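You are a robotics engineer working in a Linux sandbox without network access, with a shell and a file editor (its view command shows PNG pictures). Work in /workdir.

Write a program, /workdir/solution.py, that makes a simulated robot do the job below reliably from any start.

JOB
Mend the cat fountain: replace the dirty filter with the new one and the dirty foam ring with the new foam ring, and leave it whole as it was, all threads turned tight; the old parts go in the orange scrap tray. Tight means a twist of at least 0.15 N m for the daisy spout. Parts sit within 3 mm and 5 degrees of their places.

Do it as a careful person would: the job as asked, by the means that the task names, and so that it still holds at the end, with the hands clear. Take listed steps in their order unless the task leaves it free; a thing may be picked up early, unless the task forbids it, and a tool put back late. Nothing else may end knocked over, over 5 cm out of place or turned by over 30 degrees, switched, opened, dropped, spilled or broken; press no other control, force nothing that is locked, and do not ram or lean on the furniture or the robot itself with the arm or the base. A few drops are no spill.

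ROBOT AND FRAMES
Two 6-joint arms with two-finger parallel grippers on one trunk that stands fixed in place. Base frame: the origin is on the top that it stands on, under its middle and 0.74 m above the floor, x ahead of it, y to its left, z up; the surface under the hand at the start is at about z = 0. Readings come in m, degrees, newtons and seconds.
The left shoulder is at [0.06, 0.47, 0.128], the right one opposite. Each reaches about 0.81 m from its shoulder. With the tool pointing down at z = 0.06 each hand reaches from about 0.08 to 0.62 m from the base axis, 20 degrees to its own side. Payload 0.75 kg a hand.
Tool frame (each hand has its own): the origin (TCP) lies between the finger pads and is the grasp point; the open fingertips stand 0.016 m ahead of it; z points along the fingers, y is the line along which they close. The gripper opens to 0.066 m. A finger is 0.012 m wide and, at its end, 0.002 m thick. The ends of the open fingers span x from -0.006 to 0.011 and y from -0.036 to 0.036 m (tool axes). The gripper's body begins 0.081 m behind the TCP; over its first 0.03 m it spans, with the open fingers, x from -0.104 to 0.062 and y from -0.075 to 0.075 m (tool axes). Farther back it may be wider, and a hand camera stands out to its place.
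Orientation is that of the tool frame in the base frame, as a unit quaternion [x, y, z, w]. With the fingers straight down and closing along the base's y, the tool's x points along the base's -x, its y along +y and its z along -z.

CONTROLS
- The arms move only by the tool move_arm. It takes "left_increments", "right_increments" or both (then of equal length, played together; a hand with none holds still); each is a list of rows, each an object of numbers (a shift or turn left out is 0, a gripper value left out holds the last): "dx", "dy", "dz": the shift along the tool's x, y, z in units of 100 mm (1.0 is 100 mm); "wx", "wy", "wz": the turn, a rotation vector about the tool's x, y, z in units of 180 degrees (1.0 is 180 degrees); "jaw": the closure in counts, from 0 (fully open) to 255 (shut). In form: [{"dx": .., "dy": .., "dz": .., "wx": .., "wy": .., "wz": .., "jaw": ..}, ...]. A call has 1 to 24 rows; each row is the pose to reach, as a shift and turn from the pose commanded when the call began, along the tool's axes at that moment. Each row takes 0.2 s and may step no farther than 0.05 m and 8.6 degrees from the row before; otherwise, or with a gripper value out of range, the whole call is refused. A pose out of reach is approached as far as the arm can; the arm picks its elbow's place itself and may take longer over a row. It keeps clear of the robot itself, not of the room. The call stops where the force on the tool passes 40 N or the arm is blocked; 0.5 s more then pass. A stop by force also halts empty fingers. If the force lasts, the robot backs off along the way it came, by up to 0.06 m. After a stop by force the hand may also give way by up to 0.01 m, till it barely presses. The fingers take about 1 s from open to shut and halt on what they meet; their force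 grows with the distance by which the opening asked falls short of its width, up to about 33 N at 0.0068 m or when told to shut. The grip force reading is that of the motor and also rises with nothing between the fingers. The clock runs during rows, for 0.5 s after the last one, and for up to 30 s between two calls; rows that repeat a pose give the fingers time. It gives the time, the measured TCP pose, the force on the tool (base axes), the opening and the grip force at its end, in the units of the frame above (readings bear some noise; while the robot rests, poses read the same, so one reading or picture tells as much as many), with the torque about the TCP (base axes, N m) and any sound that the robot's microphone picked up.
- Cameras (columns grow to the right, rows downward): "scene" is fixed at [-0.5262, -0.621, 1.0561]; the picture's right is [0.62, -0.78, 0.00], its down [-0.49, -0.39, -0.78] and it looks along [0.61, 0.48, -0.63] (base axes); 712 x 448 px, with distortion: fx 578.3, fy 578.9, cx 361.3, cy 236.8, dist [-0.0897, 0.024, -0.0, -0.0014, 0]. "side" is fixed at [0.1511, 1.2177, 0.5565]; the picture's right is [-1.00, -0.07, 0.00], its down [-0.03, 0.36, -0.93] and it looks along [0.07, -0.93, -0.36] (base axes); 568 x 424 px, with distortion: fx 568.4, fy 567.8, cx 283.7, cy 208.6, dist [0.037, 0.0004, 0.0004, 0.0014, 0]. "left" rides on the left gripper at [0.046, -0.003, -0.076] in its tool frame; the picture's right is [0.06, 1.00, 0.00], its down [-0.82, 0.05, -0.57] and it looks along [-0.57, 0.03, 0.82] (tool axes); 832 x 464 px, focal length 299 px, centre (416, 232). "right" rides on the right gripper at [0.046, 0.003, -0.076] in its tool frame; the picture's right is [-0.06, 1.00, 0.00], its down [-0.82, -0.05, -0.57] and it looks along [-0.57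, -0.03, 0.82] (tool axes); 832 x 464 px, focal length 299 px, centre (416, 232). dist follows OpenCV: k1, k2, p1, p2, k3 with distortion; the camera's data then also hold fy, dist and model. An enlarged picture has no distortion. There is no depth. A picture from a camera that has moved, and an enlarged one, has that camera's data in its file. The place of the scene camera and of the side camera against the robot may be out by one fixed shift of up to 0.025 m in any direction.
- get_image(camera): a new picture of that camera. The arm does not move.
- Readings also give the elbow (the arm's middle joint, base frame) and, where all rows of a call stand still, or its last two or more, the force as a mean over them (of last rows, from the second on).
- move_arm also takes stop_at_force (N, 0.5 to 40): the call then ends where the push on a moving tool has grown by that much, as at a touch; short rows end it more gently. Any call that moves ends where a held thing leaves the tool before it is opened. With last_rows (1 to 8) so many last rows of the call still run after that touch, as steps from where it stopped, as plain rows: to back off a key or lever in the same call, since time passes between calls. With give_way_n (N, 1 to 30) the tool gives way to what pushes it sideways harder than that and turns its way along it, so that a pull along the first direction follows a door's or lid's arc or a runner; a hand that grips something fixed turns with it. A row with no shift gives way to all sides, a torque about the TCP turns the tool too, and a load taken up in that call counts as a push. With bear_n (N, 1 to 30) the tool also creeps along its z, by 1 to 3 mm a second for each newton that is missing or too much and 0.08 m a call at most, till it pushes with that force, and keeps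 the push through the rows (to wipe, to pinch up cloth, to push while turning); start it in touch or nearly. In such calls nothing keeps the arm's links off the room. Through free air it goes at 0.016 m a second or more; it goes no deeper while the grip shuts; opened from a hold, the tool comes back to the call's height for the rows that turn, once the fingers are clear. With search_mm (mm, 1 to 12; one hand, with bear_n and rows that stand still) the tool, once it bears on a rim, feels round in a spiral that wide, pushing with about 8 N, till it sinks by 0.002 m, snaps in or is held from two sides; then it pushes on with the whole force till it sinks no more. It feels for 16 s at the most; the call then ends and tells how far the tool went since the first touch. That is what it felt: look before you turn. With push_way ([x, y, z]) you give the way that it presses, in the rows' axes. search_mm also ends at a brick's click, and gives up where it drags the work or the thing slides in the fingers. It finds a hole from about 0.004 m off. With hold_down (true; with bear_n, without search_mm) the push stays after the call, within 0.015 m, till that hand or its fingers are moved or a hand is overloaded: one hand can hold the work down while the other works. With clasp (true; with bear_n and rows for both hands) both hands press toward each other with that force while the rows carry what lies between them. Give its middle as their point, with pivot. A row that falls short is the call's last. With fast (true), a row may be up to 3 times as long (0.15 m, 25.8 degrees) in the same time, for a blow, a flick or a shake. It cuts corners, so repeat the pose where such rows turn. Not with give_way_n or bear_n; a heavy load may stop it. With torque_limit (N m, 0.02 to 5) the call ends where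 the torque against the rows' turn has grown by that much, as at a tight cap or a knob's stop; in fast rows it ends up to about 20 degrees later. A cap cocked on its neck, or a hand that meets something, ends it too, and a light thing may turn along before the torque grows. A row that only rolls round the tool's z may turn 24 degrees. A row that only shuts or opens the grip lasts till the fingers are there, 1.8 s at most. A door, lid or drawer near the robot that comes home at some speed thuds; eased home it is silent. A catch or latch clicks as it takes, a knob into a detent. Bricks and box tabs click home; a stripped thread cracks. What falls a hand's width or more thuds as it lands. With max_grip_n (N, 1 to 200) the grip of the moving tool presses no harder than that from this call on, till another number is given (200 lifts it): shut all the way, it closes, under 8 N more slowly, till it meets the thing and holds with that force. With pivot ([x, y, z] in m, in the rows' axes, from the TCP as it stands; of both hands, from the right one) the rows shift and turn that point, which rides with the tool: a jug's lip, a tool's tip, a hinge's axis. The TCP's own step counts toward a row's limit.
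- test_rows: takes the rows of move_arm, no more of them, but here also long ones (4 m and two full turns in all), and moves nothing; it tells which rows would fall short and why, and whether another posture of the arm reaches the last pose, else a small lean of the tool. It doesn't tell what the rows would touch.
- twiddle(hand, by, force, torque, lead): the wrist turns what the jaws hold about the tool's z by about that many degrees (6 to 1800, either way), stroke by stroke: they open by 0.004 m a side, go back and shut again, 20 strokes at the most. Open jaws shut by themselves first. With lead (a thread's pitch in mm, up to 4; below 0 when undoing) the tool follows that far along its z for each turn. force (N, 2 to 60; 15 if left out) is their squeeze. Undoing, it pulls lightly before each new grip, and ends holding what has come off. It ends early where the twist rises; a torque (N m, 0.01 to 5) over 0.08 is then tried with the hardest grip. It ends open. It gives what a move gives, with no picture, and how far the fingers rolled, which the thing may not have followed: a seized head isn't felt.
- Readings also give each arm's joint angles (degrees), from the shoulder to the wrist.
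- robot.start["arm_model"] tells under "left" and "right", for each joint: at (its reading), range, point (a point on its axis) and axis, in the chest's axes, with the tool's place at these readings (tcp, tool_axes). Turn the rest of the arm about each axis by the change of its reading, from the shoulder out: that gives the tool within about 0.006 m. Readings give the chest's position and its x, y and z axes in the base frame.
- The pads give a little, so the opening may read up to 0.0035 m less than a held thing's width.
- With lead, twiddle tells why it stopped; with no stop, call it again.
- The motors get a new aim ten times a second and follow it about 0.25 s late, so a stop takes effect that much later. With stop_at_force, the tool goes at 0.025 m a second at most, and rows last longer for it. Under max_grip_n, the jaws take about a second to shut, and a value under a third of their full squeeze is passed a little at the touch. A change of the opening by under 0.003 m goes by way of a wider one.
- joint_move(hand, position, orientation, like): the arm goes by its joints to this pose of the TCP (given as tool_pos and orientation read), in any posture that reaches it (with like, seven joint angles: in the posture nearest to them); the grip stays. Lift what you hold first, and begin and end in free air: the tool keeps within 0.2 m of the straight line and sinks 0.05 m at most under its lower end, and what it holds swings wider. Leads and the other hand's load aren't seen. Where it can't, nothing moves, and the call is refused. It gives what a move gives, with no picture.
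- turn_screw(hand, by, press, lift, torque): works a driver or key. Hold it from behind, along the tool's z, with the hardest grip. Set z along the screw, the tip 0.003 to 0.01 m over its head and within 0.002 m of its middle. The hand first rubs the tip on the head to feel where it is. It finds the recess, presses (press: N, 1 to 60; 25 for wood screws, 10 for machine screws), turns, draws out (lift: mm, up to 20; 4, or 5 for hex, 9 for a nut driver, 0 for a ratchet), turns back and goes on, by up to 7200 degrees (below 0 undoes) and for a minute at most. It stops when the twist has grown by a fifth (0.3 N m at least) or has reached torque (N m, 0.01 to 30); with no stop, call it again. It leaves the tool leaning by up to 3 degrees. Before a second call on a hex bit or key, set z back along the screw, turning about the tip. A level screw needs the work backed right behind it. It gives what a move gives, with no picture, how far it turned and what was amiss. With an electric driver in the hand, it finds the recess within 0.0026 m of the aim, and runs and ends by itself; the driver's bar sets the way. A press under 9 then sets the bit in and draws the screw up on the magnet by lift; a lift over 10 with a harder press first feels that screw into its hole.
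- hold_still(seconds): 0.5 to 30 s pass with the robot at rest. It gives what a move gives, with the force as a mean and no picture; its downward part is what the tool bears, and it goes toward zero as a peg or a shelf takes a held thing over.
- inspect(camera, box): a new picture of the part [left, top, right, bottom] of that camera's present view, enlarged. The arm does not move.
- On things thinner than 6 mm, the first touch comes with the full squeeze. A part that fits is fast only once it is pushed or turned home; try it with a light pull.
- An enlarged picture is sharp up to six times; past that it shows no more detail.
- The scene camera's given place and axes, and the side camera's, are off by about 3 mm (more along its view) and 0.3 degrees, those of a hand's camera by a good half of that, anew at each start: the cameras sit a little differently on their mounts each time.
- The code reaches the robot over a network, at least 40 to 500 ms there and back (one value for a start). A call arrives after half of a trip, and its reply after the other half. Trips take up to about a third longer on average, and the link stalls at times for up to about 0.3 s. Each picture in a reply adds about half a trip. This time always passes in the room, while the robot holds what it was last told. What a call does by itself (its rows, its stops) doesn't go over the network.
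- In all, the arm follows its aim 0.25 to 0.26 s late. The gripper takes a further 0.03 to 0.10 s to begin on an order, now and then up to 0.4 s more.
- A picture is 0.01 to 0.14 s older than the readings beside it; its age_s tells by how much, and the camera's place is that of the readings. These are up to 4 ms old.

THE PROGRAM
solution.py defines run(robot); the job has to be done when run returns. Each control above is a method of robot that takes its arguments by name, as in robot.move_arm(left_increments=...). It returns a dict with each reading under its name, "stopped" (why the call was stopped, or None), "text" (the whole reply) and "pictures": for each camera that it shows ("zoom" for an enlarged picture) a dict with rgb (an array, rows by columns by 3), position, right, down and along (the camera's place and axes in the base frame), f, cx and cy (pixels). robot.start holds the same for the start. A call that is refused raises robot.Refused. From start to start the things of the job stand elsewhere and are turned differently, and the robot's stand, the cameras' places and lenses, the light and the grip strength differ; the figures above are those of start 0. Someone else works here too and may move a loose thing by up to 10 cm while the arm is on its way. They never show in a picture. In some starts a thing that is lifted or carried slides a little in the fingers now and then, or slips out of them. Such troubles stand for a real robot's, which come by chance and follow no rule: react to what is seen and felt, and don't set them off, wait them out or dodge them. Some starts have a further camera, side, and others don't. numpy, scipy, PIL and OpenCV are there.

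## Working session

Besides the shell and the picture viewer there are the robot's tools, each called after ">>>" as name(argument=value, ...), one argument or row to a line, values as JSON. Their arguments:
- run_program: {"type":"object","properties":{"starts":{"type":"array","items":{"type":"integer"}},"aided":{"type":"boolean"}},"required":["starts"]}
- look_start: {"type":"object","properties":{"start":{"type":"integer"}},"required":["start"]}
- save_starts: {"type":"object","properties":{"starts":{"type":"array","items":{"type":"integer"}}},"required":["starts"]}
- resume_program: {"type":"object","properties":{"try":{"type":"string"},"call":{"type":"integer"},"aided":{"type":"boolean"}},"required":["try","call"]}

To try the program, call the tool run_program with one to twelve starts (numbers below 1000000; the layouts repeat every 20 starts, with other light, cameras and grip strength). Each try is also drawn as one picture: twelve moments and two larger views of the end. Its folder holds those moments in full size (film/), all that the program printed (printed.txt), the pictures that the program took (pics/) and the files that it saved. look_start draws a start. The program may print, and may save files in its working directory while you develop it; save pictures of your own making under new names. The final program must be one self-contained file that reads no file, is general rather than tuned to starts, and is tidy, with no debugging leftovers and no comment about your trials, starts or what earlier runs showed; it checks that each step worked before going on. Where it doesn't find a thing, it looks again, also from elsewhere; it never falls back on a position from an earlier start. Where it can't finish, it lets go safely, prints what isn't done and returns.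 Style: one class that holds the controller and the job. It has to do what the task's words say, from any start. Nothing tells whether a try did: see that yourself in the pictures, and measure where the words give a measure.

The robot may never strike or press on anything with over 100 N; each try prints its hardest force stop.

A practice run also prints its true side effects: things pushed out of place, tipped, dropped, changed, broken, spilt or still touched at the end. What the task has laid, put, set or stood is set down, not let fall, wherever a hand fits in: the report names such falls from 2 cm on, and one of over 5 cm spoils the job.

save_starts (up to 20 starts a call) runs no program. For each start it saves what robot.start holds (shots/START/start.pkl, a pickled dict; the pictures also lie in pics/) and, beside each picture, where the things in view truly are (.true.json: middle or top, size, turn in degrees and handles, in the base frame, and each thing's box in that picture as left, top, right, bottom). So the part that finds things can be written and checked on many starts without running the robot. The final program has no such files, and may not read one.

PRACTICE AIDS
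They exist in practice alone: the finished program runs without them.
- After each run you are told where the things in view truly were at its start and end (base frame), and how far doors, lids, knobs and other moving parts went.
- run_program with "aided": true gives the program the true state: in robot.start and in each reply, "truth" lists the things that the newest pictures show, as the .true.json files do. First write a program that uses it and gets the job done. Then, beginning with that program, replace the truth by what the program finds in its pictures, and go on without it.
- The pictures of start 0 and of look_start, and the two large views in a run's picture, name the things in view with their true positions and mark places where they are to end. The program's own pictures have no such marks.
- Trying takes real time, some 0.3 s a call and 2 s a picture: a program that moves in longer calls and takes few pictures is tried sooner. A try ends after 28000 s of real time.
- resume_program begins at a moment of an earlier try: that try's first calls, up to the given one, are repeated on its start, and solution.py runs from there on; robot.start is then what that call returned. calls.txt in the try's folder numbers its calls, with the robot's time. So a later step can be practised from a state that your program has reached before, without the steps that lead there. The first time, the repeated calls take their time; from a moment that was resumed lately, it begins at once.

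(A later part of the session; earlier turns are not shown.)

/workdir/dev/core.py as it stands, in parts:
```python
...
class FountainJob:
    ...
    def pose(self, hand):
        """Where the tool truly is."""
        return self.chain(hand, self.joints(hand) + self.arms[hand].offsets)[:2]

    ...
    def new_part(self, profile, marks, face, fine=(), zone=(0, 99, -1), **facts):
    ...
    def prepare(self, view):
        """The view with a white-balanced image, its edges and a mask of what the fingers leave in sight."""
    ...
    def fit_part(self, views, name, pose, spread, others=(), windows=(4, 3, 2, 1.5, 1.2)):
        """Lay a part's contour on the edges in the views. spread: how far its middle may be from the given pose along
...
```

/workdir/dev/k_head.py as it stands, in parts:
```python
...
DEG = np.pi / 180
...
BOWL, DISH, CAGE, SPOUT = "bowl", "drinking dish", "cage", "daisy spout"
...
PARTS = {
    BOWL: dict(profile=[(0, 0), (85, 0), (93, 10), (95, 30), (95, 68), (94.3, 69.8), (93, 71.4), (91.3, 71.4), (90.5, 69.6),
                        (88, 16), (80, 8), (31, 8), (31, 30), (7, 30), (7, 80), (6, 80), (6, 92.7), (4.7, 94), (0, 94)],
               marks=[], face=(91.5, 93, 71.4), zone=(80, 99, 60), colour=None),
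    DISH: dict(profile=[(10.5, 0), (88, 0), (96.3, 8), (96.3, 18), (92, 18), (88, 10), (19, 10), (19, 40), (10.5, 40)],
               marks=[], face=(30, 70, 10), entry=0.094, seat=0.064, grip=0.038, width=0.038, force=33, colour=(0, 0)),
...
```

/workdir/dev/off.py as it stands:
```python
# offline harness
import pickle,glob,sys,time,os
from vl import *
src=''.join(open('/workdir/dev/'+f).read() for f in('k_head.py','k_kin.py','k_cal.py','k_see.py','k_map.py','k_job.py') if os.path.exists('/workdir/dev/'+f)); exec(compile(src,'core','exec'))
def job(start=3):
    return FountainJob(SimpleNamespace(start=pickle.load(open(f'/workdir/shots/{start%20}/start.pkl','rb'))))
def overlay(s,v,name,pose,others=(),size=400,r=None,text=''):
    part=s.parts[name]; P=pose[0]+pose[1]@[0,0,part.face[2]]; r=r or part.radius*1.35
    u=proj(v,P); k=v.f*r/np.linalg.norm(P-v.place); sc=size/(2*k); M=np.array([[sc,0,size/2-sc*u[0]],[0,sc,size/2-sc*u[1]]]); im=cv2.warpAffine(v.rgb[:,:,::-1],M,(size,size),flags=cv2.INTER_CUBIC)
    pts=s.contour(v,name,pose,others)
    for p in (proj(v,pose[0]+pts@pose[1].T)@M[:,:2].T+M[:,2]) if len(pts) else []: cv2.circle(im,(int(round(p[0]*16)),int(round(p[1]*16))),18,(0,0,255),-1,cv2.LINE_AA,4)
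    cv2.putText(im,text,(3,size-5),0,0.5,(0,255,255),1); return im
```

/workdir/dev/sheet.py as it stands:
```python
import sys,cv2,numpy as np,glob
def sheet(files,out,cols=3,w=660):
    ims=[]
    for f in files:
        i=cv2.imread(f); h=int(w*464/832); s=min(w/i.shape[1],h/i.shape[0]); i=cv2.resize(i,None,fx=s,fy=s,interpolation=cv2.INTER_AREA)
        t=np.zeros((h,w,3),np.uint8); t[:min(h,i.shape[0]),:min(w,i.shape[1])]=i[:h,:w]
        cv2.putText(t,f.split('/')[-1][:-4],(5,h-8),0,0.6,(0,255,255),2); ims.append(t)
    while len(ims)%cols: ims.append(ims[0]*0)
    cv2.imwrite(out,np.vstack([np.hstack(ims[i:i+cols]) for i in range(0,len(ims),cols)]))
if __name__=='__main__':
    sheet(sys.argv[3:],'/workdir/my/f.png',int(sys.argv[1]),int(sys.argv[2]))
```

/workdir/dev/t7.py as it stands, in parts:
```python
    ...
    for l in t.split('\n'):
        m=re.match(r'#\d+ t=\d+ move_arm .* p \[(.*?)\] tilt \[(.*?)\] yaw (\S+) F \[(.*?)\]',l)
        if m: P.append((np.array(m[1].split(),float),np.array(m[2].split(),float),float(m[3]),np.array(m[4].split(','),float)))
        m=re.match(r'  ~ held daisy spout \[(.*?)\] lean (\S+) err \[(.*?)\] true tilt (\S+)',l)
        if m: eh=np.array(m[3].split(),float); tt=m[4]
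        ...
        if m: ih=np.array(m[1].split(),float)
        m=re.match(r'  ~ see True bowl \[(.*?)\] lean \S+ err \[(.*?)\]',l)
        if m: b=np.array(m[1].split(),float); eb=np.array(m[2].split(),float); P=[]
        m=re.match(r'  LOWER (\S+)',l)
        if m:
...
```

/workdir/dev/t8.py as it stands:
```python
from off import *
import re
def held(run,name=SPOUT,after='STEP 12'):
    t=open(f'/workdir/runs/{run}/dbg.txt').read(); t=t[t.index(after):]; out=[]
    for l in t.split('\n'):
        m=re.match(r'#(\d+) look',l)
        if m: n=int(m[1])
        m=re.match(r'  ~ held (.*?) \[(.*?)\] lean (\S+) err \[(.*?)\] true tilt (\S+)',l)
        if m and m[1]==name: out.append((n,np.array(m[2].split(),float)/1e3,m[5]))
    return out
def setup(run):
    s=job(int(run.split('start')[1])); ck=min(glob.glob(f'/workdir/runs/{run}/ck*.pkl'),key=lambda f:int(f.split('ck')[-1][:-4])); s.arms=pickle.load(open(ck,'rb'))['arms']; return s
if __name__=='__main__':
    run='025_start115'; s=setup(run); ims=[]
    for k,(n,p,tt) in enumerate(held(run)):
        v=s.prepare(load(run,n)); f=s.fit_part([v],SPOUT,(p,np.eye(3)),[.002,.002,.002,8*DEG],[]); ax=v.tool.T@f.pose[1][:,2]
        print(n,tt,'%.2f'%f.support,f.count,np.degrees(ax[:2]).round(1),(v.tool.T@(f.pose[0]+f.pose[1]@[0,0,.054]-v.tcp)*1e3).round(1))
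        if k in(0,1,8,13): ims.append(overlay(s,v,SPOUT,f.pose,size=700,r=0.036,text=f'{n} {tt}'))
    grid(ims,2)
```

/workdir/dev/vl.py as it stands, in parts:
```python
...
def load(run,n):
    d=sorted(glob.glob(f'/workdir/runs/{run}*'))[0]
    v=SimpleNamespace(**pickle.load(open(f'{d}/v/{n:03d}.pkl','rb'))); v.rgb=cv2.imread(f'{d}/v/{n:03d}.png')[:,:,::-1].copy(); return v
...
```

```bash
cd /workdir/dev && cat > t10.py <<'E'
from t8 import *
cases=pickle.load(open('spout_cases.pkl','rb')); S={r:setup(r) for r in {c[0] for c in cases}}
V=[(S[r].prepare(load(r,n)),p,r) for r,n,p in cases]; s=S[cases[0][0]]
def model(x,extra):
    r0,z0,r1,z1,r2,z2,r3,z3=x
    return dict(PARTS[SPOUT],profile=[(6,0),(9,0),(9,40),(28,46.7),(28,54),(r0,z0),(r1,z1),(r2,z2),(r3,z3),(r3,30),(6,30)],marks=[(r3,z3),(r0,z0)]+([(r2,z2)] if extra else []),zone=(0,12,z0+.5))
def ev(x,extra,spread=8):
    s.parts[SPOUT]=s.new_part(**model(x,extra)); out=[]
    for v,p,r in V:
        f=s.fit_part([v],SPOUT,p,[.002,.002,.002,spread*DEG],[],windows=(3,2,1.5,1.2,1.2)); ax=v.tool.T@(f.pose[1][:,2]-p[1][:,2])
        out.append(np.r_[f.support,np.degrees(ax[:2]),v.tool.T@(f.pose[0]+f.pose[1]@[0,0,.054]-p[0]-p[1]@[0,0,.054])*1e3,v.tool.T@(f.pose[0]-p[0])*1e3])
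    out=np.array(out); return out
if __name__=='__main__':
  np.set_printoptions(precision=2)
  for x,e in (([11,52,11.2,54,9.7,56.6,3,58.6],0),([10.7,53.1,10.9,55.1,9.45,57.7,2.92,59.7],0),([10.7,53.1,10.9,55.1,9.45,57.7,2.92,59.7],1),([10.8,53.1,10.8,56,10.3,57,3,59.7],1),([10.8,53.1,10.8,56.5,10.5,57,3,59.7],1),([10.8,53.1,10.8,56.5,10.5,57,3,59.7],0),([11,53,10.8,56.5,10.5,57,3,59.5],1)):
    o=ev(x,e); print(x,e,'\n   mean',o.mean(0),'\n   std ',o.std(0))
E
python3 t10.py
```

```text
[11, 52, 11.2, 54, 9.7, 56.6, 3, 58.6] 0 
   mean [ 0.84 -0.31 -0.02 -1.24  0.22  1.13 -0.94  0.24  1.13] 
   std  [0.04 0.6  0.26 0.14 0.28 0.09 0.48 0.33 0.08]
[10.7, 53.1, 10.9, 55.1, 9.45, 57.7, 2.92, 59.7] 0 
   mean [ 0.86  0.19 -0.04 -0.33  0.17  0.78 -0.51  0.21  0.78] 
   std  [0.04 0.68 0.33 0.13 0.27 0.08 0.56 0.34 0.08]
[10.7, 53.1, 10.9, 55.1, 9.45, 57.7, 2.92, 59.7] 1 
   mean [ 0.74  3.2  -0.6  -0.27  0.17  0.69 -3.28  0.74  0.58] 
   std  [0.03 0.92 0.61 0.2  0.27 0.25 0.99 0.63 0.21]
[10.8, 53.1, 10.8, 56, 10.3, 57, 3, 59.7] 1 
   mean [ 0.82 -2.36  0.06 -0.8   0.21  1.83  1.43  0.15  1.78] 
   std  [0.01 0.74 0.31 0.14 0.28 0.12 0.61 0.33 0.11]
[10.8, 53.1, 10.8, 56.5, 10.5, 57, 3, 59.7] 1 
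   mean [ 0.76 -3.54  0.14 -0.81  0.2   2.1   2.53  0.07  2.  ] 
   std  [0.02 0.95 0.34 0.14 0.27 0.15 0.83 0.34 0.12]
[10.8, 53.1, 10.8, 56.5, 10.5, 57, 3, 59.7] 0 
   mean [ 0.84 -2.33 -0.12 -0.65  0.2   1.69  1.55  0.31  1.65] 
   std  [0.04 0.6  0.38 0.13 0.27 0.1  0.49 0.42 0.1 ]
[11, 53, 10.8, 56.5, 10.5, 57, 3, 59.5] 1 
   mean [ 0.85 -3.31  0.15 -1.31  0.24  2.64  1.81  0.1   2.55] 
   std  [0.02 0.6  0.24 0.15 0.29 0.14 0.45 0.3  0.12]
```

```bash
cd /workdir/dev && cat > t11.py <<'E'
from t10 import *
np.set_printoptions(precision=1)
x=[10.62,53.3,10.82,55.3,9.38,57.9,2.9,59.9]
for sp in(0.3,8):
    o=ev(x,0,sp); print(o.mean(0).round(2).tolist(),o.std(0).round(2).tolist())
part=s.parts[SPOUT]
for run in S:
    t=open(f'/workdir/runs/{run}/dbg.txt').read()
    if 'STEP 12' not in t: continue
    b=o[[v[2]==run for v in V]].mean(0); q=S[run]; q.parts[SPOUT]=part; print(run,'bias',b[1:3])
    t=t[t.index('STEP 12'):]; t=t[:t.index('> screw')]; k=0
    for l in t.split('\n'):
        m=re.match(r'#(\d+) look',l)
        if m: n=int(m[1])
        m=re.match(r'#\d+ t=\d+ move_arm .* p \[(.*?)\] tilt \[(.*?)\] yaw (\S+) F \[(.*?)\]',l)
        if m and k>0: P.append((np.array(m[1].split(),float),np.array(m[2].split(),float),float(m[3])))
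        m=re.match(r'  ~ held daisy spout \[(.*?)\] lean (\S+) err \[(.*?)\] true tilt (\S+)',l)
        if m: p=np.array(m[1].split(),float)/1e3; tt=m[4]; nn=n
        m=re.match(r'  ~ see True bowl \[(.*?)\]',l)
        if m: bb=np.array(m[1].split(),float); P=[]; k+=1
        m=re.match(r'  LOWER (\S+)',l)
        if m and k<7:
            v=q.prepare(load(run,nn)); f=q.fit_part([v],SPOUT,(p,np.eye(3)),[.002,.002,.002,8*DEG],[],windows=(3,2,1.5,1.2,1.2,1.2))
            ax=v.tool.T@f.pose[1][:,2]; top=v.tool.T@(f.pose[0]+f.pose[1]@[0,0,.054]-v.tcp)*1e3; ax[:2]-=np.radians(b[1:3]); ih=top-54*ax
            pp,ti,yaw=min(P,key=lambda q:abs(q[0][2]-ih[2]-104.5)); a=np.radians(yaw); X=-np.array([np.cos(a),np.sin(a)]); Y=np.array([-np.sin(a),np.cos(a)])
            ff=pp[:2]+ih[0]*X+ih[1]*Y+ih[2]*np.radians(ti)-bb[:2]; f0=ff+54*ax[0]*X+54*ax[1]*Y
            print('   ','IN ' if float(m[1])<4 else 'out','tilt',np.degrees(ax[:2]),tt,'foot',np.array([ff@X,ff@Y]),'%.1f'%np.hypot(*ff),'untilted %.1f'%np.hypot(*f0))
E
python3 t11.py
```

```text
[0.86, 0.0, -0.0, -0.09, 0.16, 0.65, -0.1, 0.16, 0.65] [0.03, 0.01, 0.0, 0.17, 0.27, 0.08, 0.16, 0.27, 0.08]
[0.86, 0.38, 0.01, -0.11, 0.15, 0.63, -0.47, 0.14, 0.62] [0.03, 0.68, 0.31, 0.13, 0.26, 0.07, 0.56, 0.28, 0.07]
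025_start115 bias [-0.2  0.3]
    out tilt [ 0.7 -0.8] 0 foot [1.9 0.6] 2.0 untilted 2.5
    out tilt [ 1.5 -0.4] 1 foot [-1.6 -0.1] 1.6 untilted 0.5
    out tilt [ 1.5 -0.4] 1 foot [-0.4 -1.1] 1.1 untilted 1.7
    out tilt [-0.1  0. ] 4 foot [-0.4 -2. ] 2.1 untilted 2.1
    out tilt [0.4 0. ] 4 foot [-2.   1.7] 2.7 untilted 2.4
    out tilt [2.2 0.8] 6 foot [-1.5  1.7] 2.2 untilted 2.5
025_start118 bias [1.6 0.2]
    out tilt [0.1 0.2] 2 foot [ 1.5 -0.5] 1.6 untilted 1.7
    IN  tilt [1.3 0.5] 3 foot [-1.6 -1. ] 1.9 untilted 0.7
025_start106 bias [0.8 0.2]
    out tilt [ 1.4 -0.2] 1 foot [0.2 0.1] 0.3 untilted 1.5
    out tilt [ 1.3 -0.3] 1 foot [-0.2 -0.6] 0.6 untilted 1.3
    out tilt [ 1.4 -0.4] 1 foot [-0.  -2.5] 2.5 untilted 3.2
    IN  tilt [ 1.7 -0.3] 1 foot [-1.9 -0.5] 1.9 untilted 0.8
025_start112 bias [ 0.6 -0.2]
    out tilt [ 0.4 -0.1] 0 foot [ 0.1 -0.7] 0.7 untilted 0.9
    out tilt [ 0.3 -0. ] 1 foot [-0.3  0.5] 0.6 untilted 0.5
    out tilt [ 0.4 -0.1] 1 foot [ 1.3 -1.5] 2.0 untilted 2.4
    IN  tilt [-0.2  0.1] 1 foot [-0.8 -1.4] 1.6 untilted 1.7
025_start107 bias [ 0.6 -0. ]
    IN  tilt [0.6 0.1] 1 foot [0.5 0.7] 0.9 untilted 1.3
025_start111 bias [ 0.1 -0.1]
    IN  tilt [1.2 0. ] 2 foot [ 0.7 -0.9] 1.2 untilted 2.0
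025_start110 bias [-0.1  0.4]
    out tilt [-0.9 -0.9] 0 foot [-2.3  1.8] 2.9 untilted 3.3
    out tilt [-2.1 -0.5] 1 foot [3.7 0.7] 3.8 untilted 1.7
    out tilt [-0.  -0.4] 0 foot [2.2 2.1] 3.1 untilted 2.8
    out tilt [-0.2 -0.5] 0 foot [ 2.4 -0. ] 2.4 untilted 2.3
    out tilt [-1.6 -0.3] 1 foot [ 1.5 -2.5] 2.9 untilted 2.8
    IN  tilt [-1.4 -0.4] 0 foot [1.3 1. ] 1.6 untilted 0.6
025_start100 bias [ 1.3 -0.3]
    IN  tilt [ 0.1 -0. ] 0 foot [2.  0.1] 2.0 untilted 2.1
025_start105 bias [ 0.7 -0.1]
    IN  tilt [ 0.8 -0. ] 1 foot [-0.5  0.2] 0.6 untilted 0.3
```

```bash
cd /workdir/dev && c(){ sed -e "s/move_arm {'\(.\)[a-z]*_increments': /\1/" -e 's/, /,/g' -e 's/t=[0-9]* //' -e 's/  */ /g' | cut -c1-${1:-150}; }; grep -v hold_still ../runs/025_start107/dbg.txt | awk '/^#552 /{p=1} p{print} /^#575 /{exit}' | c; echo; grep -v hold_still ../runs/025_start100/dbg.txt | awk '/^#32[0-9] /{p=1} p{print} /^#392 /{exit}' | grep -vE '^#(3[5-7][0-9]|34[5-9]) |fit|glide' | c
```

```text
#552 l2} p [309.3 498.1 48.6] tilt [ 0.2 -0.2] yaw 6 F [2.2,0.1,6.4] Mz 0.06 gap 49.7 0.1 
#553 l2} p [308.2 498.8 41.8] tilt [ 0. -0.1] yaw 6 F [2.3,0.9,5.8] Mz 0.1 gap 49.7 0.1 
#554 l1} p [308.8 499.1 37.4] tilt [-0.2 0.4] yaw 7 F [2.1,-0.4,7.0] Mz 0.01 gap 49.7 0.0 
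 glide True [ 0.2 0.4 -0.6]
#555 l2,'max_grip_n': 33} p [308.5 499. 36.9] tilt [-0.3 0.4] yaw 7 F [-2.8,1.3,5.0] Mz 0.01 gap 38.1 30.8 
#556 l8} p [309.2 499.6 147. ] tilt [0.4 0.4] yaw 7 F [3.2,-0.2,4.9] Mz 0.01 gap 0.0 24.3 {'stopped': 'stopped in row 8 (left hand): the held thing le
@ TROUBLE in pick #556 Trouble('the left hand met something (stopped in row 8 (left hand): the held thing left the tool; the commanded pose is now the
@ RETRY
#557 l2,'max_grip_n': 200} p [309.1 499.6 146.9] tilt [0.3 0.3] yaw 7 F [0.1,0.5,1.3] Mz -0.01 gap 11.9 0.0 
#558 l2,'max_grip_n': 200} p [309. 499.7 146.8] tilt [0.3 0.3] yaw 7 F [1.0,-0.1,1.2] Mz 0.02 gap 66.1 0.1 
> search drinking dish t=831
#559 l5} p [260.1 494.9 189.5] tilt [-7.6 -0.6] yaw 7 F [2.3,-0.2,-6.7] Mz -0.04 gap 66.1 0.1 
#561 look left
 dashes (22,[310.2,497.5,0.0],'0.3')
 ~ see True drinking dish [310.2 497.5 0. ] lean 0.0 err [ 3.2 -3.5 0. ] true tilt 0 yaw -126.0
#563 look left
 fit bowl 1 1 None
 ~ see False bowl [194.4 108.3 0. ] lean 0.0 err [-1.6 -1.7 0. ] true tilt 0 yaw -130.0
> search bowl t=836
#564 l16} p [179.9 155. 183.8] tilt [-2.3 8.3] yaw -69 F [-3.7,11.2,-4.6] Mz 0.05 gap 66.1 0.1 
#566 look left
 fit bowl 1 1 ('sup 0.94 n 86 like 1.00',[194.1,108.5,0.4],'0.1')
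 ~ see True bowl [194.1 108.5 0. ] lean 0.0 err [-1.9 -1.5 0. ] true tilt 0 yaw -130.0
> pick left drinking dish t=841
> approach left drinking dish t=841
#567 l2,'max_grip_n': 200} p [180. 154.5 184.1] tilt [-2.3 8.3] yaw -69 F [-2.7,9.8,-4.1] Mz 0.08 gap 66.1 0.1 
 easiest left drinking dish [310. 497. 38.] yaw 6 z [ 0. 0. -1.] crowd 0.00
#568 l15} p [309.4 499.4 131.8] tilt [-0.2 0.4] yaw 6 F [-10.5,-2.4,-1.9] Mz 0.0 gap 66.1 0.0 
#570 look left
 dashes (15,[310.0,497.5,0.0],'0.2')
 ~ see True drinking dish [310. 497.5 0. ] lean 0.0 err [ 3. -3.5 0. ] true tilt 0 yaw -126.0
#571 l2,'max_grip_n': 200} p [310.2 499.5 132.3] tilt [-0.1 0.3] yaw 6 F [-7.7,-0.4,-1.9] Mz 0.05 gap 49.9 0.0 
#572 l13} p [310.2 498.4 66.7] tilt [-0.4 0.2] yaw 6 F [7.2,1.3,-1.5] Mz 0.04 gap 49.9 0.1 
#573 l8} p [309.6 497.1 69.6] tilt [0. 0.2] yaw 6 F [7.3,1.2,-0.5] Mz 0.0 gap 49.9 0.1 
#575 look left

#320 l2,'max_grip_n': 15} p [221.5 214.8 51.6] tilt [ 5.5 -8.2] yaw -58 F [-1.5,-0.3,7.0] Mz -0.01 gap 50.5 12.9 
#321 l3} p [221.6 214.3 66. ] tilt [ 5.9 -8.7] yaw -58 F [-0.8,0.6,-10.7] Mz 0.0 gap 50.5 12.6 
#322 l3} p [221.5 214.5 76.6] tilt [ 5.4 -8.2] yaw -58 F [0.2,0.1,-9.4] Mz -0.06 gap 50.5 12.6 
#323 l3} p [221.8 214.2 88.1] tilt [ 5.4 -8.3] yaw -58 F [0.2,0.4,-10.1] Mz -0.01 gap 50.5 12.6 
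#324 l3} p [221.4 215. 99.2] tilt [ 5.4 -8.2] yaw -58 F [1.8,-0.1,-9.8] Mz 0.0 gap 50.5 12.9 
#325 l2} p [221.3 215.1 107.7] tilt [ 5.7 -8.5] yaw -58 F [1.0,-0.7,-9.8] Mz 0.06 gap 50.5 12.1 
#326 l2} p [221.3 213.9 115.1] tilt [ 5.3 -8.4] yaw -58 F [-0.6,-0.9,-9.2] Mz 0.05 gap 50.5 13.3 
#327 l1} p [221.2 214. 135.4] tilt [ 5.5 -8.3] yaw -58 F [0.1,0.4,-8.5] Mz 0.01 gap 50.5 12.7 
#329 look left
 ~ held dirty foam ring [221.4 212.4 114.6] lean 0.3 err [ 1.4 1.4 -0.4] true tilt 0 yaw -108.0
 in_hand [ 3.5 -0.2 22.3] [-10.2 0.3]
> find_tray left t=505
#330 l9} p [332.9 73.7 189. ] tilt [-0.4 0.4] yaw -56 F [-12.0,15.6,-7.6] Mz 0.0 gap 50.4 16.0 
#332 look left
 ~ tray True (array([ 0.302,-0.008, 0.004]),4) [0.279,-0.038,0.013] 95.0
> set_down left t=509
 easiest left dirty foam ring [336. -5. 27.] yaw -38 z [ 0.14 -0.11 -0.98] crowd 3.96
#333 l6} p [335.9 -5.9 132.5] tilt [ 7.9 -5.8] yaw -38 F [-10.0,18.2,-3.6] Mz -0.04 gap 50.4 16.5 
#335 look left
 ~ held dirty foam ring [336.3 -7.2 110.1] lean 0.3 err [ 1.3 0.8 -0.9] true tilt 0 yaw -88.0
 in_hand [ 3.4 -0.2 22.6] [-10.1 0.3]
#336 l6} p [335.6 -5. 58.6] tilt [ 8. -5.6] yaw -38 F [0.8,-4.1,5.0] Mz 0.0 gap 50.4 16.5 
#337 l9} p [337.4 -5. 46.2] tilt [ 8.1 -5.9] yaw -38 F [0.1,-1.1,3.7] Mz -0.01 gap 50.4 15.7 
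#338 l9} p [337.4 -5.5 46.1] tilt [ 8.4 -6.2] yaw -38 F [3.6,-3.4,4.4] Mz 0.0 gap 50.4 16.2 
#339 l9} p [336. -5. 46.1] tilt [ 8.2 -6.1] yaw -38 F [7.7,-14.4,9.5] Mz -0.03 gap 50.1 15.3 
#340 l1} p [336.1 -5.3 45.8] tilt [ 8.7 -6.5] yaw -38 F [5.8,-10.1,16.7] Mz -0.03 gap 50.1 15.9 
#341 l1} p [336.2 -5.5 46. ] tilt [ 8.7 -6.5] yaw -38 F [-1.9,3.8,3.0] Mz -0.01 gap 50.2 15.9 
 LOWER 19.1
@ TROUBLE in set_down #341 Trouble('something lies where the dirty foam ring was to go')
@ RETRY
> set_down left t=524
 easiest left dirty foam ring [ 80. 131. 23.] yaw -58 z [ 0.1 -0.15 -0.98] crowd 0.19
#342 l7} p [334.9 -5.5 120.2] tilt [ 7.8 -4.7] yaw -37 F [-0.2,1.2,-7.3] Mz 0.02 gap 50.2 15.3 
#343 l13} p [ 78. 132.6 129. ] tilt [ 5.6 -7.7] yaw -57 F [0.9,-12.5,0.5] Mz 0.03 gap 50.2 15.5 
 ~ held dirty foam ring [ 77.2 131.5 106.6] lean 1.8 err [ 1.2 0.5 -0.4] true tilt 1 yaw -107.0
 in_hand [ 3.5 -0.3 22.3] [-11.2 0.2]
 LOWER -1.2
> release left t=549
 ~ see True dirty foam ring [ 81.2 127.4 -0.9] lean 0.4 err [ 1.2 0.4 -0.9] true tilt 0 yaw -105.0
> pick left dirty foam ring t=559
> approach left dirty foam ring t=559
 easiest left dirty foam ring [ 79. 128. 20.] yaw -191 z [ 0. 0. -1.] crowd 0.22
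 ~ see True dirty foam ring [ 81.2 127.7 -1.3] lean 0.8 err [ 1.2 0.7 -1.3] true tilt 0 yaw -105.0
 ~ see True dirty foam ring [ 80.5 127.7 -1.2] lean 0.7 err [ 0.5 0.7 -1.2] true tilt 0 yaw -105.0
#380 l2} p [ 79.1 128.2 23.8] tilt [ 0.2 -0.1] yaw -191 F [0.0,-3.1,6.0] Mz 0.0 gap 63.5 0.1 
#381 l1} p [ 78.8 128.5 19.9] tilt [0. 0.] yaw -191 F [0.4,-2.7,6.2] Mz 0.05 gap 63.5 0.1 
#382 l2,'max_grip_n': 15} p [ 77.4 129. 18.1] tilt [-0.3 0.3] yaw -192 F [0.3,-3.7,9.1] Mz -0.01 gap 51.3 16.0 
#383 l8} p [ 76.9 128.4 136.6] tilt [-0.3 -0.3] yaw -192 F [-0.5,0.3,-7.2] Mz 0.02 gap 51.3 16.1 
#385 look left
 ~ held dirty foam ring [ 79.8 126.9 118.1] lean 0.8 err [ 0.8 0.9 -0.9] true tilt 1 yaw -105.0
 in_hand [ 5.1 -0.1 19.3] [-0.6 -0.2]
> find_tray left t=587
#386 l24} p [349.5 102.5 189.9] tilt [-0.1 -0.1] yaw -52 F [-12.1,14.4,-8.1] Mz -0.01 gap 51.3 15.5 
#388 look left
 ~ tray True (array([ 0.278,-0.032, 0.004]),96) [0.279,-0.038,0.013] 96.0
> set_down left t=594
@ TROUBLE in set_down #388 Trouble('the left hand cannot reach for the dirty foam ring')
@ RETRY
> set_down left t=594
 easiest left dirty foam ring [ 75. 130. 19.] yaw -182 z [-0.01 0. -1. ] crowd 0.15
#389 l23} p [ 74.6 129.6 136.8] tilt [-0.8 -0.2] yaw -182 F [1.8,-14.3,2.8] Mz -0.05 gap 51.3 15.8 
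#391 look left
 ~ held dirty foam ring [ 77.2 129.4 117. ] lean 0.5 err [ 0.2 1.4 -1. ] true tilt 1 yaw -95.0
 in_hand [ 5.2 -0.1 19.5] [-0.5 -0.2]
#392 l7} p [ 74.8 130.3 54.3] tilt [-0.4 0.2] yaw -182 F [-0.5,-3.0,6.4] Mz -0.11 gap 51.3 16.3 
```

```bash
cd /workdir/dev && grep -h '~ tray' ../runs/02[25]_start*/dbg.txt | sed -e 's/array(//' -e 's/  */ /g' | awk '{printf "%s\n",$0}' | python3 -c "
import sys,re,numpy as np
o=[]
for l in sys.stdin:
    x=[float(v) for v in re.findall(r'-?\d+\.?\d*',l)]
    if len(x)<8: o.append(l.strip()); continue
    o.append('%s(%.0f,%.0f,%.0f)'%('' if 'True' in l else 'F',(x[0]-x[4])*1e3,(x[1]-x[5])*1e3,(x[3]-x[7]+90)%180-90))
print(' '.join(o))"; python3 sheet.py 2 780 ../runs/025_start100/v/332.png ../runs/025_start100/v/388.png
```

```text
(3,-2,1) (-1,2,1) (-1,2,1) (-1,2,1) (-1,2,1) (0,0,2) (0,-8,2) (-2,-5,2) (2,0,-2) (-2,1,1) (-2,-3,1) (-2,-3,1) (-2,-3,1) (-2,-3,1) (4,0,-2) (4,-4,2) (3,0,2) (0,-2,1) (0,-2,-3) (0,-2,-3) (-1,-4,-3) (2,0,-2) (6,-4,2) (6,-1,2) (6,-2,2) (6,-2,2) (10,2,2) (0,-4,-2) (4,0,2) (4,0,2) (-4,0,-2) (-4,0,-2) (-4,0,-2) (2,2,0) (-2,-2,0) (-3,-2,0) (3,2,1) (-1,2,1) (23,30,89) (-1,6,0) (3,6,0) (4,-4,2) (8,0,2) (11,0,2) (8,-4,2) (8,0,2) (10,1,2) (-4,-2,-2) (-4,-2,2) (-6,1,-2) (-4,-4,-2) (-4,-4,-2) (-4,0,-2) (2,0,-2) (2,0,2) (2,0,2) (-2,-4,-2) (2,0,2) (-1,0,-2) (0,-6,-2) (0,-14,2) (4,-10,2) (6,2,2) (6,-10,2) (6,-10,2) (4,-6,1) (0,-2,-3) (0,-2,-3) (6,0,2) (6,-4,2) (6,0,2) (-4,-4,2) (-4,-12,2) (-1,-16,2)
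```

View /workdir/my/f.png

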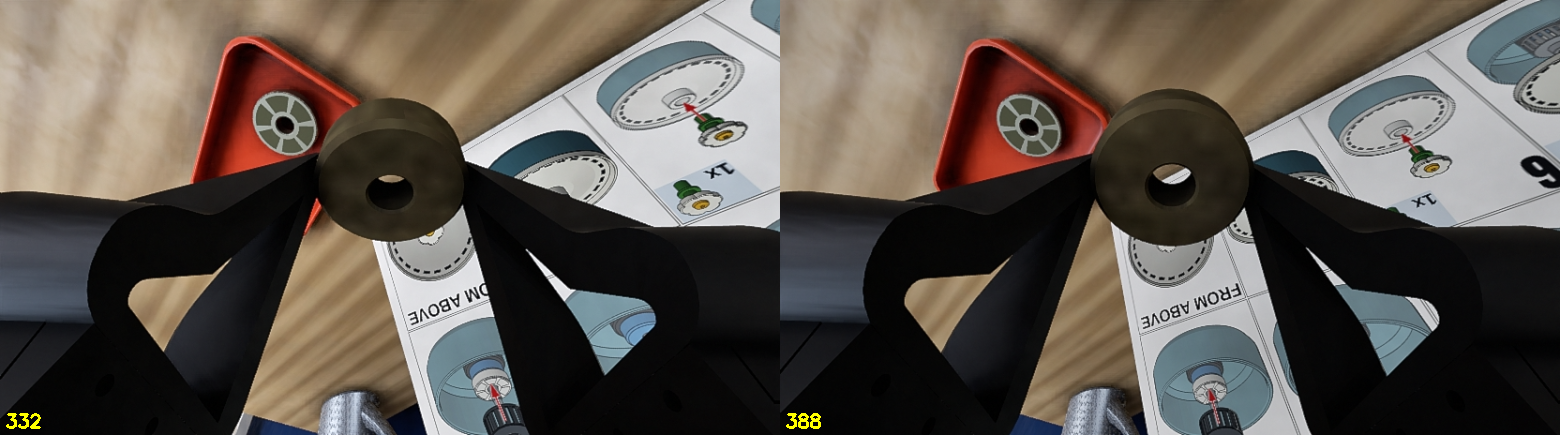

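```bash
cd /workdir/dev && c(){ sed -e "s/move_arm {'\(.\)[a-z]*_increments': /\1/" -e 's/, /,/g' -e 's/t=[0-9]* //' -e 's/  */ /g' | cut -c1-${1:-150}; }; awk '/STEP 8/,0' ../runs/025_start108/dbg.txt | head -8 | c; grep -A14 '@ FAILED' ../runs/025_start108/dbg.txt | grep -vE '^\s+[\^~]+' | tail -8 | c; for s in 116 117; do echo == $s; awk '/STEP 7/,0' ../runs/025_start$s/dbg.txt | grep -E '^(@|  %|  ~ see|  easiest)' | c 125 | uniq | head -52; done
```

```text
@ STEP 8 put on the new foam ring #387 cpu=51 01:09
> pick left new foam ring t=753
> approach left new foam ring t=753
#388 l2,'max_grip_n': 200} p [271.9 470.4 288.9] tilt [ 3. -0.8] yaw 0 F [0.3,-0.1,-0.1] Mz 0.03 gap 66.1 0.1 
 easiest left new foam ring [87. 79. 43.] yaw -266 z [ 0.2 -0.31 -0.93] crowd 0.88
#389 r13} p [ 275. -465. 283.7] tilt [1.7 0.9] yaw 1 F [8.9,1.6,3.4] Mz -0.08 gap 63.8 0.0 
@ TROUBLE in approach #389 Trouble("a pose is out of the left arm's reach")
@ RETRY
 return step(*arguments)
 File "solution.py",line 960,in mount
 hand = self.fetch(name,self.poses[BOWL][0])
 File "solution.py",line 825,in fetch
 self.pick(hand,name,leans[hand])
 File "/workdir/dev/dbg.py",line 92,in w
 try: return _f(s,*a,**k)
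 File "solution.py",line 743,in pick
== 116
@ STEP 7 clear the bowl #368 cpu=47 01:09
 easiest left new filter [203. 208. 49.] yaw -32 z [-0.37 0.05 -0.93] crowd 0.00
 ~ see True new filter [195. 209.4 29.4] lean 15.8 err [1. 0.4 9.4] true tilt 15 yaw -95.0
 ~ see True new filter [194.9 209.4 29.4] lean 15.9 err [0.9 0.4 9.4] true tilt 15 yaw -95.0
 easiest left new filter [ 79. 226. 19.] yaw -93 z [ 0.05 0.16 -0.99] crowd 0.21
 ~ see True new filter [ 81.5 231.3 0.4] lean 0.2 err [2.5 0.3 0.4] true tilt 0 yaw -157.0
@ STEP 8 put on the new foam ring #423 cpu=50 01:11
 easiest left new foam ring [196. 114. 21.] yaw -69 z [ 0. 0. -1.] crowd 13.35
 ~ see True new foam ring [199.5 114.8 6.4] lean 6.0 err [3.5 0.8 3.4] true tilt 7 yaw -79.0
 easiest left new foam ring [199. 111. 27.] yaw -54 z [ 0.06 0.09 -0.99] crowd 1.69
 ~ see True new foam ring [199.9 115.6 6.7] lean 8.7 err [3.9 1.6 3.7] true tilt 7 yaw -79.0
 ~ see True new foam ring [199.8 115.4 7. ] lean 8.3 err [3.8 1.4 4. ] true tilt 7 yaw -79.0
@ LOOSE new foam ring #454
 % bowl [0.261,0.173,0.047] 0 -45.0 ring [0.225,0.091,0.017] 7 -68.0 r 90 tcp [198.2 110.1 29.4] gap 11.7
@ TROUBLE in pick #458 Trouble("the new foam ring does not come off the bowl's wall")
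@ RETRY
 ~ see True new foam ring [228.9 92.5 6.4] lean 11.2 err [2.9 1.5 3.4] true tilt 7 yaw -67.0
 easiest left new foam ring [232. 88. 27.] yaw -6 z [-0.13 0.21 -0.97] crowd 0.56
 ~ see True new foam ring [228.9 93.1 7.2] lean 10.3 err [2.9 2.1 4.2] true tilt 7 yaw -67.0
 ~ see True new foam ring [228.8 93.1 7.1] lean 10.0 err [2.8 2.1 4.1] true tilt 7 yaw -67.0
@ LOOSE new foam ring #489
 % bowl [0.264,0.17,0.047] 0 -53.0 ring [0.218,0.094,0.017] 7 -75.0 r 89 tcp [231.5 90.2 31.5] gap 51.4
 % bowl [0.245,0.177,0.047] 0 -57.0 ring [0.193,0.104,0.017] 7 -80.0 r 90 tcp [229.2 88.5 29.6] gap 13.4
@ TROUBLE in pick #500 Trouble("the new foam ring does not come off the bowl's wall")
@ RETRY
 ~ see False new foam ring [227.8 89.9 0. ] lean 0.0 err [ 35.8 -15.1 -3. ] true tilt 7 yaw -80.0
 ~ see True new foam ring [192.6 107.6 0.4] lean 15.9 err [ 0.6 2.6 -2.6] true tilt 7 yaw -80.0
 easiest left new foam ring [196. 110. 21.] yaw -101 z [-0.16 -0.22 -0.96] crowd 13.51
 ~ see False new foam ring [192.6 107.6 0.4] lean 15.9 err [ 0.6 2.6 -2.6] true tilt 7 yaw -80.0
 ~ see True new foam ring [194.3 99.5 -0.8] lean 17.3 err [ 2.3 -5.5 -3.8] true tilt 7 yaw -80.0
 easiest left new foam ring [198. 105. 20.] yaw 36 z [-0.04 -0.14 -0.99] crowd 13.03
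 ~ see True new foam ring [193.5 103.8 8.6] lean 15.6 err [ 1.5 -1.2 5.6] true tilt 7 yaw -80.0
 easiest left new foam ring [196. 109. 30.] yaw -251 z [-0.18 -0.08 -0.98] crowd 10.20
@ TROUBLE in approach #536 Trouble("a pose is out of the left arm's reach")
@ RETRY
 easiest left new foam ring [196. 109. 30.] yaw -251 z [-0.18 -0.08 -0.98] crowd 10.20
@ TROUBLE in approach #541 Trouble("a pose is out of the left arm's reach")
@ FAILED Traceback (most recent call last):
== 117
@ STEP 7 clear the bowl #458 cpu=54 01:08
 easiest left new filter [218. 210. 78.] yaw -103 z [ 0.11 -0.06 -0.99] crowd 0.00
 ~ see True new filter [220.1 210.9 64.3] lean 6.2 err [ 3.1 -2.1 4.3] true tilt 7 yaw -84.0
 ~ see True new filter [220.1 211. 64.2] lean 6.3 err [ 3.1 -2. 4.2] true tilt 7 yaw -84.0
@ LOOSE new filter #476
 % bowl [0.293,0.138,0.047] 0 -14.0 ring [0.21,0.178,0.077] 0 -69.0 r 92 tcp [219. 209.1 91.1] gap 0.2
@ TROUBLE in pick #481 Trouble("the new filter does not come off the bowl's wall")
@ RETRY
 ~ see True new filter [212.6 176.9 71. ] lean 1.4 err [ 2.6 -0.1 1. ] true tilt 0 yaw -69.0
 easiest left new filter [214. 175. 90.] yaw -62 z [ 0. 0. -1.] crowd 0.00
 ~ see True new filter [212.5 176.3 70. ] lean 0.2 err [ 2.5 -0.7 0. ] true tilt 0 yaw -69.0
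 ~ see True new filter [212.5 176.2 70.1] lean 0.5 err [ 2.5 -0.8 0.1] true tilt 0 yaw -69.0
 easiest left new filter [121. 37. 18.] yaw -83 z [-0. 0.01 -1. ] crowd 0.20
 ~ see True new filter [120.1 37.5 0.2] lean 0.1 err [ 3.1 -1.5 0.2] true tilt 0 yaw -89.0
@ STEP 8 put on the new foam ring #537 cpu=59 01:11
 easiest left new foam ring [262. 110. 30.] yaw 59 z [-0.11 -0.22 -0.97] crowd 6.72
 ~ see True new foam ring [268.4 85.7 8.6] lean 6.5 err [ 1.4 -2.3 -2.4] true tilt 1 yaw -71.0
 easiest left new foam ring [271. 93. 29.] yaw 73 z [-0.15 -0.41 -0.9 ] crowd 7.35
 ~ see True new foam ring [269.1 86.8 9.8] lean 0.7 err [ 2.1 -1.2 -1.2] true tilt 1 yaw -71.0
 easiest left new foam ring [273. 83. 31.] yaw -46 z [-0.24 0.25 -0.94] crowd 5.01
 ~ see True new foam ring [269.2 86.9 8.6] lean 1.4 err [ 2.2 -1.1 -2.4] true tilt 1 yaw -71.0
 ~ see True new foam ring [269.3 87. 8.2] lean 1.4 err [ 2.3 -1. -2.8] true tilt 1 yaw -71.0
@ TROUBLE in approach #568 Trouble('the fingers cannot get round the new foam ring')
@ RETRY
 easiest left new foam ring [273. 83. 29.] yaw -46 z [-0.24 0.25 -0.94] crowd 5.01
 ~ see True new foam ring [269.3 86.7 8.6] lean 1.6 err [ 2.3 -0.3 -2.4] true tilt 1 yaw -71.0
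 ~ see True new foam ring [269.2 86.7 8.6] lean 1.3 err [ 2.2 -0.3 -2.4] true tilt 1 yaw -71.0
@ TROUBLE in approach #588 Trouble('the fingers cannot get round the new foam ring')
@ RETRY
 easiest left new foam ring [271. 86. 31.] yaw -226 z [-0.24 0.25 -0.94] crowd 5.01
 ~ see True new foam ring [268.6 86.7 9.8] lean 0.9 err [ 1.6 -0.3 -1.2] true tilt 1 yaw -71.0
 ~ see True new foam ring [268.4 87. 9.3] lean 0.5 err [ 1.4 -0. -1.7] true tilt 1 yaw -71.0
@ TROUBLE in approach #607 Trouble('the fingers cannot get round the new foam ring')
@ RETRY
 easiest left new foam ring [269. 86. 32.] yaw -226 z [-0.24 0.25 -0.94] crowd 4.50
 ~ see True new foam ring [268.1 87.4 8.1] lean 0.6 err [ 1.1 0.4 -2.9] true tilt 1 yaw -71.0
 ~ see True new foam ring [268. 87.3 8.3] lean 0.2 err [ 1. 0.3 -2.7] true tilt 1 yaw -71.0
@ TROUBLE in approach #623 Trouble('the fingers cannot get round the new foam ring')
@ FAILED Traceback (most recent call last):
```

```bash
cd /workdir/dev && c(){ sed -e "s/move_arm {'\(.\)[a-z]*_increments': /\1/" -e 's/, /,/g'  -e 's/  */ /g' | cut -c1-${1:-150}; }; awk '/^#474 /{p=1} p{print} /^#481 /{exit}' ../runs/025_start117/dbg.txt | c; echo;  awk '/^#452 /{p=1} p{print} /^#458 /{exit}' ../runs/025_start116/dbg.txt | c; echo; awk '/^#487 /{p=1} p{print} /^#500 /{exit}' ../runs/025_start116/dbg.txt | c; ls ../runs/025_start116/v | awk -F. '$2=="png" && $1>440 && $1<502' | tr '\n' ' '; ls ../runs/025_start116/ ../runs/025_start116/pics | head -30 | tr '\n' ' '
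```

```text
#474 t=734 l2} p [218.6 210.2 86.1] tilt [ 6.3 -3.5] yaw -103 F [0.0,-1.1,5.9] Mz 0.05 gap 64.0 0.0 
#475 t=735 l1} p [217.4 210.7 82.6] tilt [ 6.5 -3.6] yaw -103 F [2.3,-2.2,6.5] Mz 0.05 gap 64.0 0.0 
 glide True [-0.3 0.4 -0.6]
#476 t=736 l2,'max_grip_n': 15} p [218. 211.1 81.6] tilt [ 6.4 -3.7] yaw -103 F [2.4,0.2,2.1] Mz -0.13 gap 54.4 12.5 
@ LOOSE new filter #476
#477 t=737 l1} p [217.9 211.5 82. ] tilt [ 6.1 -3.6] yaw -103 F [1.7,-3.3,-15.2] Mz -0.02 gap 54.4 12.1 
#478 t=738 l1} p [216.8 210.7 85.8] tilt [ 6.3 -3.9] yaw -103 F [0.5,-3.2,-7.0] Mz 0.17 gap 52.8 8.7 
 glide True [-1.2 -0.4 2.2]
#479 hold_still {'seconds': 5} 
#480 hold_still {'seconds': 0.5} 
#481 look left

#452 t=805 l2} p [199.1 111.8 31.6] tilt [3.5 5. ] yaw -54 F [-0.2,-2.1,5.5] Mz 0.07 gap 65.6 0.1 
#453 t=806 l1} p [199.1 111.7 27.4] tilt [3.4 5.1] yaw -54 F [-1.4,0.8,3.5] Mz 0.0 gap 65.6 0.0 
 glide True [-0.1 -0.2 -0.4]
#454 t=808 l2,'max_grip_n': 15} p [199.7 112.9 24.4] tilt [3.4 5.3] yaw -54 F [-1.4,-2.4,-0.2] Mz -0.06 gap 51.7 14.3 
@ LOOSE new foam ring #454
#455 t=810 l1} p [201.1 113.1 25.9] tilt [3. 5.5] yaw -54 F [0.2,-3.2,0.5] Mz -0.07 gap 50.9 14.9 
 glide True [ 1.4 0.2 -0.5]
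#456 hold_still {'seconds': 5} 
#457 hold_still {'seconds': 0.5} 
#458 look left

#487 t=870 l2} p [231.2 89.1 30.9] tilt [-7.6 11.9] yaw -6 F [-2.5,3.3,3.7] Mz 0.07 gap 66.2 0.0 
#488 t=871 l1} p [231.4 89.4 27.3] tilt [-7.5 11.6] yaw -6 F [2.2,-3.0,4.6] Mz -0.04 gap 66.2 0.1 
 glide True [ 0.5 0.3 -0.9]
#489 t=873 l2,'max_grip_n': 15} p [230. 89.2 25. ] tilt [-7.6 11.7] yaw -6 F [1.7,-4.1,0.2] Mz 0.11 gap 52.7 13.7 
@ LOOSE new foam ring #489
#490 t=874 l1} p [229.7 89.3 25.8] tilt [-7.7 11.8] yaw -6 F [-0.7,3.1,-3.6] Mz 0.13 gap 52.5 15.5 
#491 t=876 l1} p [230.6 89.1 27.5] tilt [-7.6 11.7] yaw -6 F [5.1,-8.5,0.4] Mz 0.2 gap 52.5 15.5 
 glide True [ 0.6 -0.1 0.5]
#492 hold_still {'seconds': 5} 
#493 hold_still {'seconds': 0.5} 
#494 look left
 % bowl [0.264,0.17,0.047] 0 -53.0 ring [0.218,0.094,0.017] 7 -75.0 r 89 tcp [231.5 90.2 31.5] gap 51.4
#495 t=885 l1} p [234.4 90.2 31.8] tilt [-7.1 11.5] yaw -6 F [-1.8,11.4,-3.3] Mz 0.13 gap 38.7 5.2 
#496 t=886 l1} p [232.3 88.9 30.8] tilt [-7.4 11.4] yaw -7 F [3.8,-2.5,4.5] Mz -0.29 gap 23.0 8.9 
#497 t=887 l1} p [229.3 88.4 29.6] tilt [-7.7 11.5] yaw -6 F [3.9,-4.8,7.6] Mz -0.17 gap 13.4 13.9 
 glide True [-0.7 -0.8 0.6]
#498 hold_still {'seconds': 5} 
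#499 hold_still {'seconds': 0.5} 
#500 look left
443.png 458.png 464.png 468.png 471.png 478.png 494.png 500.png ../runs/025_start116/: calls.txt ck173.pkl ck215.pkl ck261.pkl ck264.pkl ck313.pkl ck368.pkl ck423.pkl ck76.pkl dbg.txt dyn.pkl film film.png pics printed.txt solution.py v  ../runs/025_start116/pics: 000_left.json 000_left.png 000_right.json 000_right.png 000_scene.json 000_scene.png 000_side.json 000_side.png 005_left.json 005_left.png 
```

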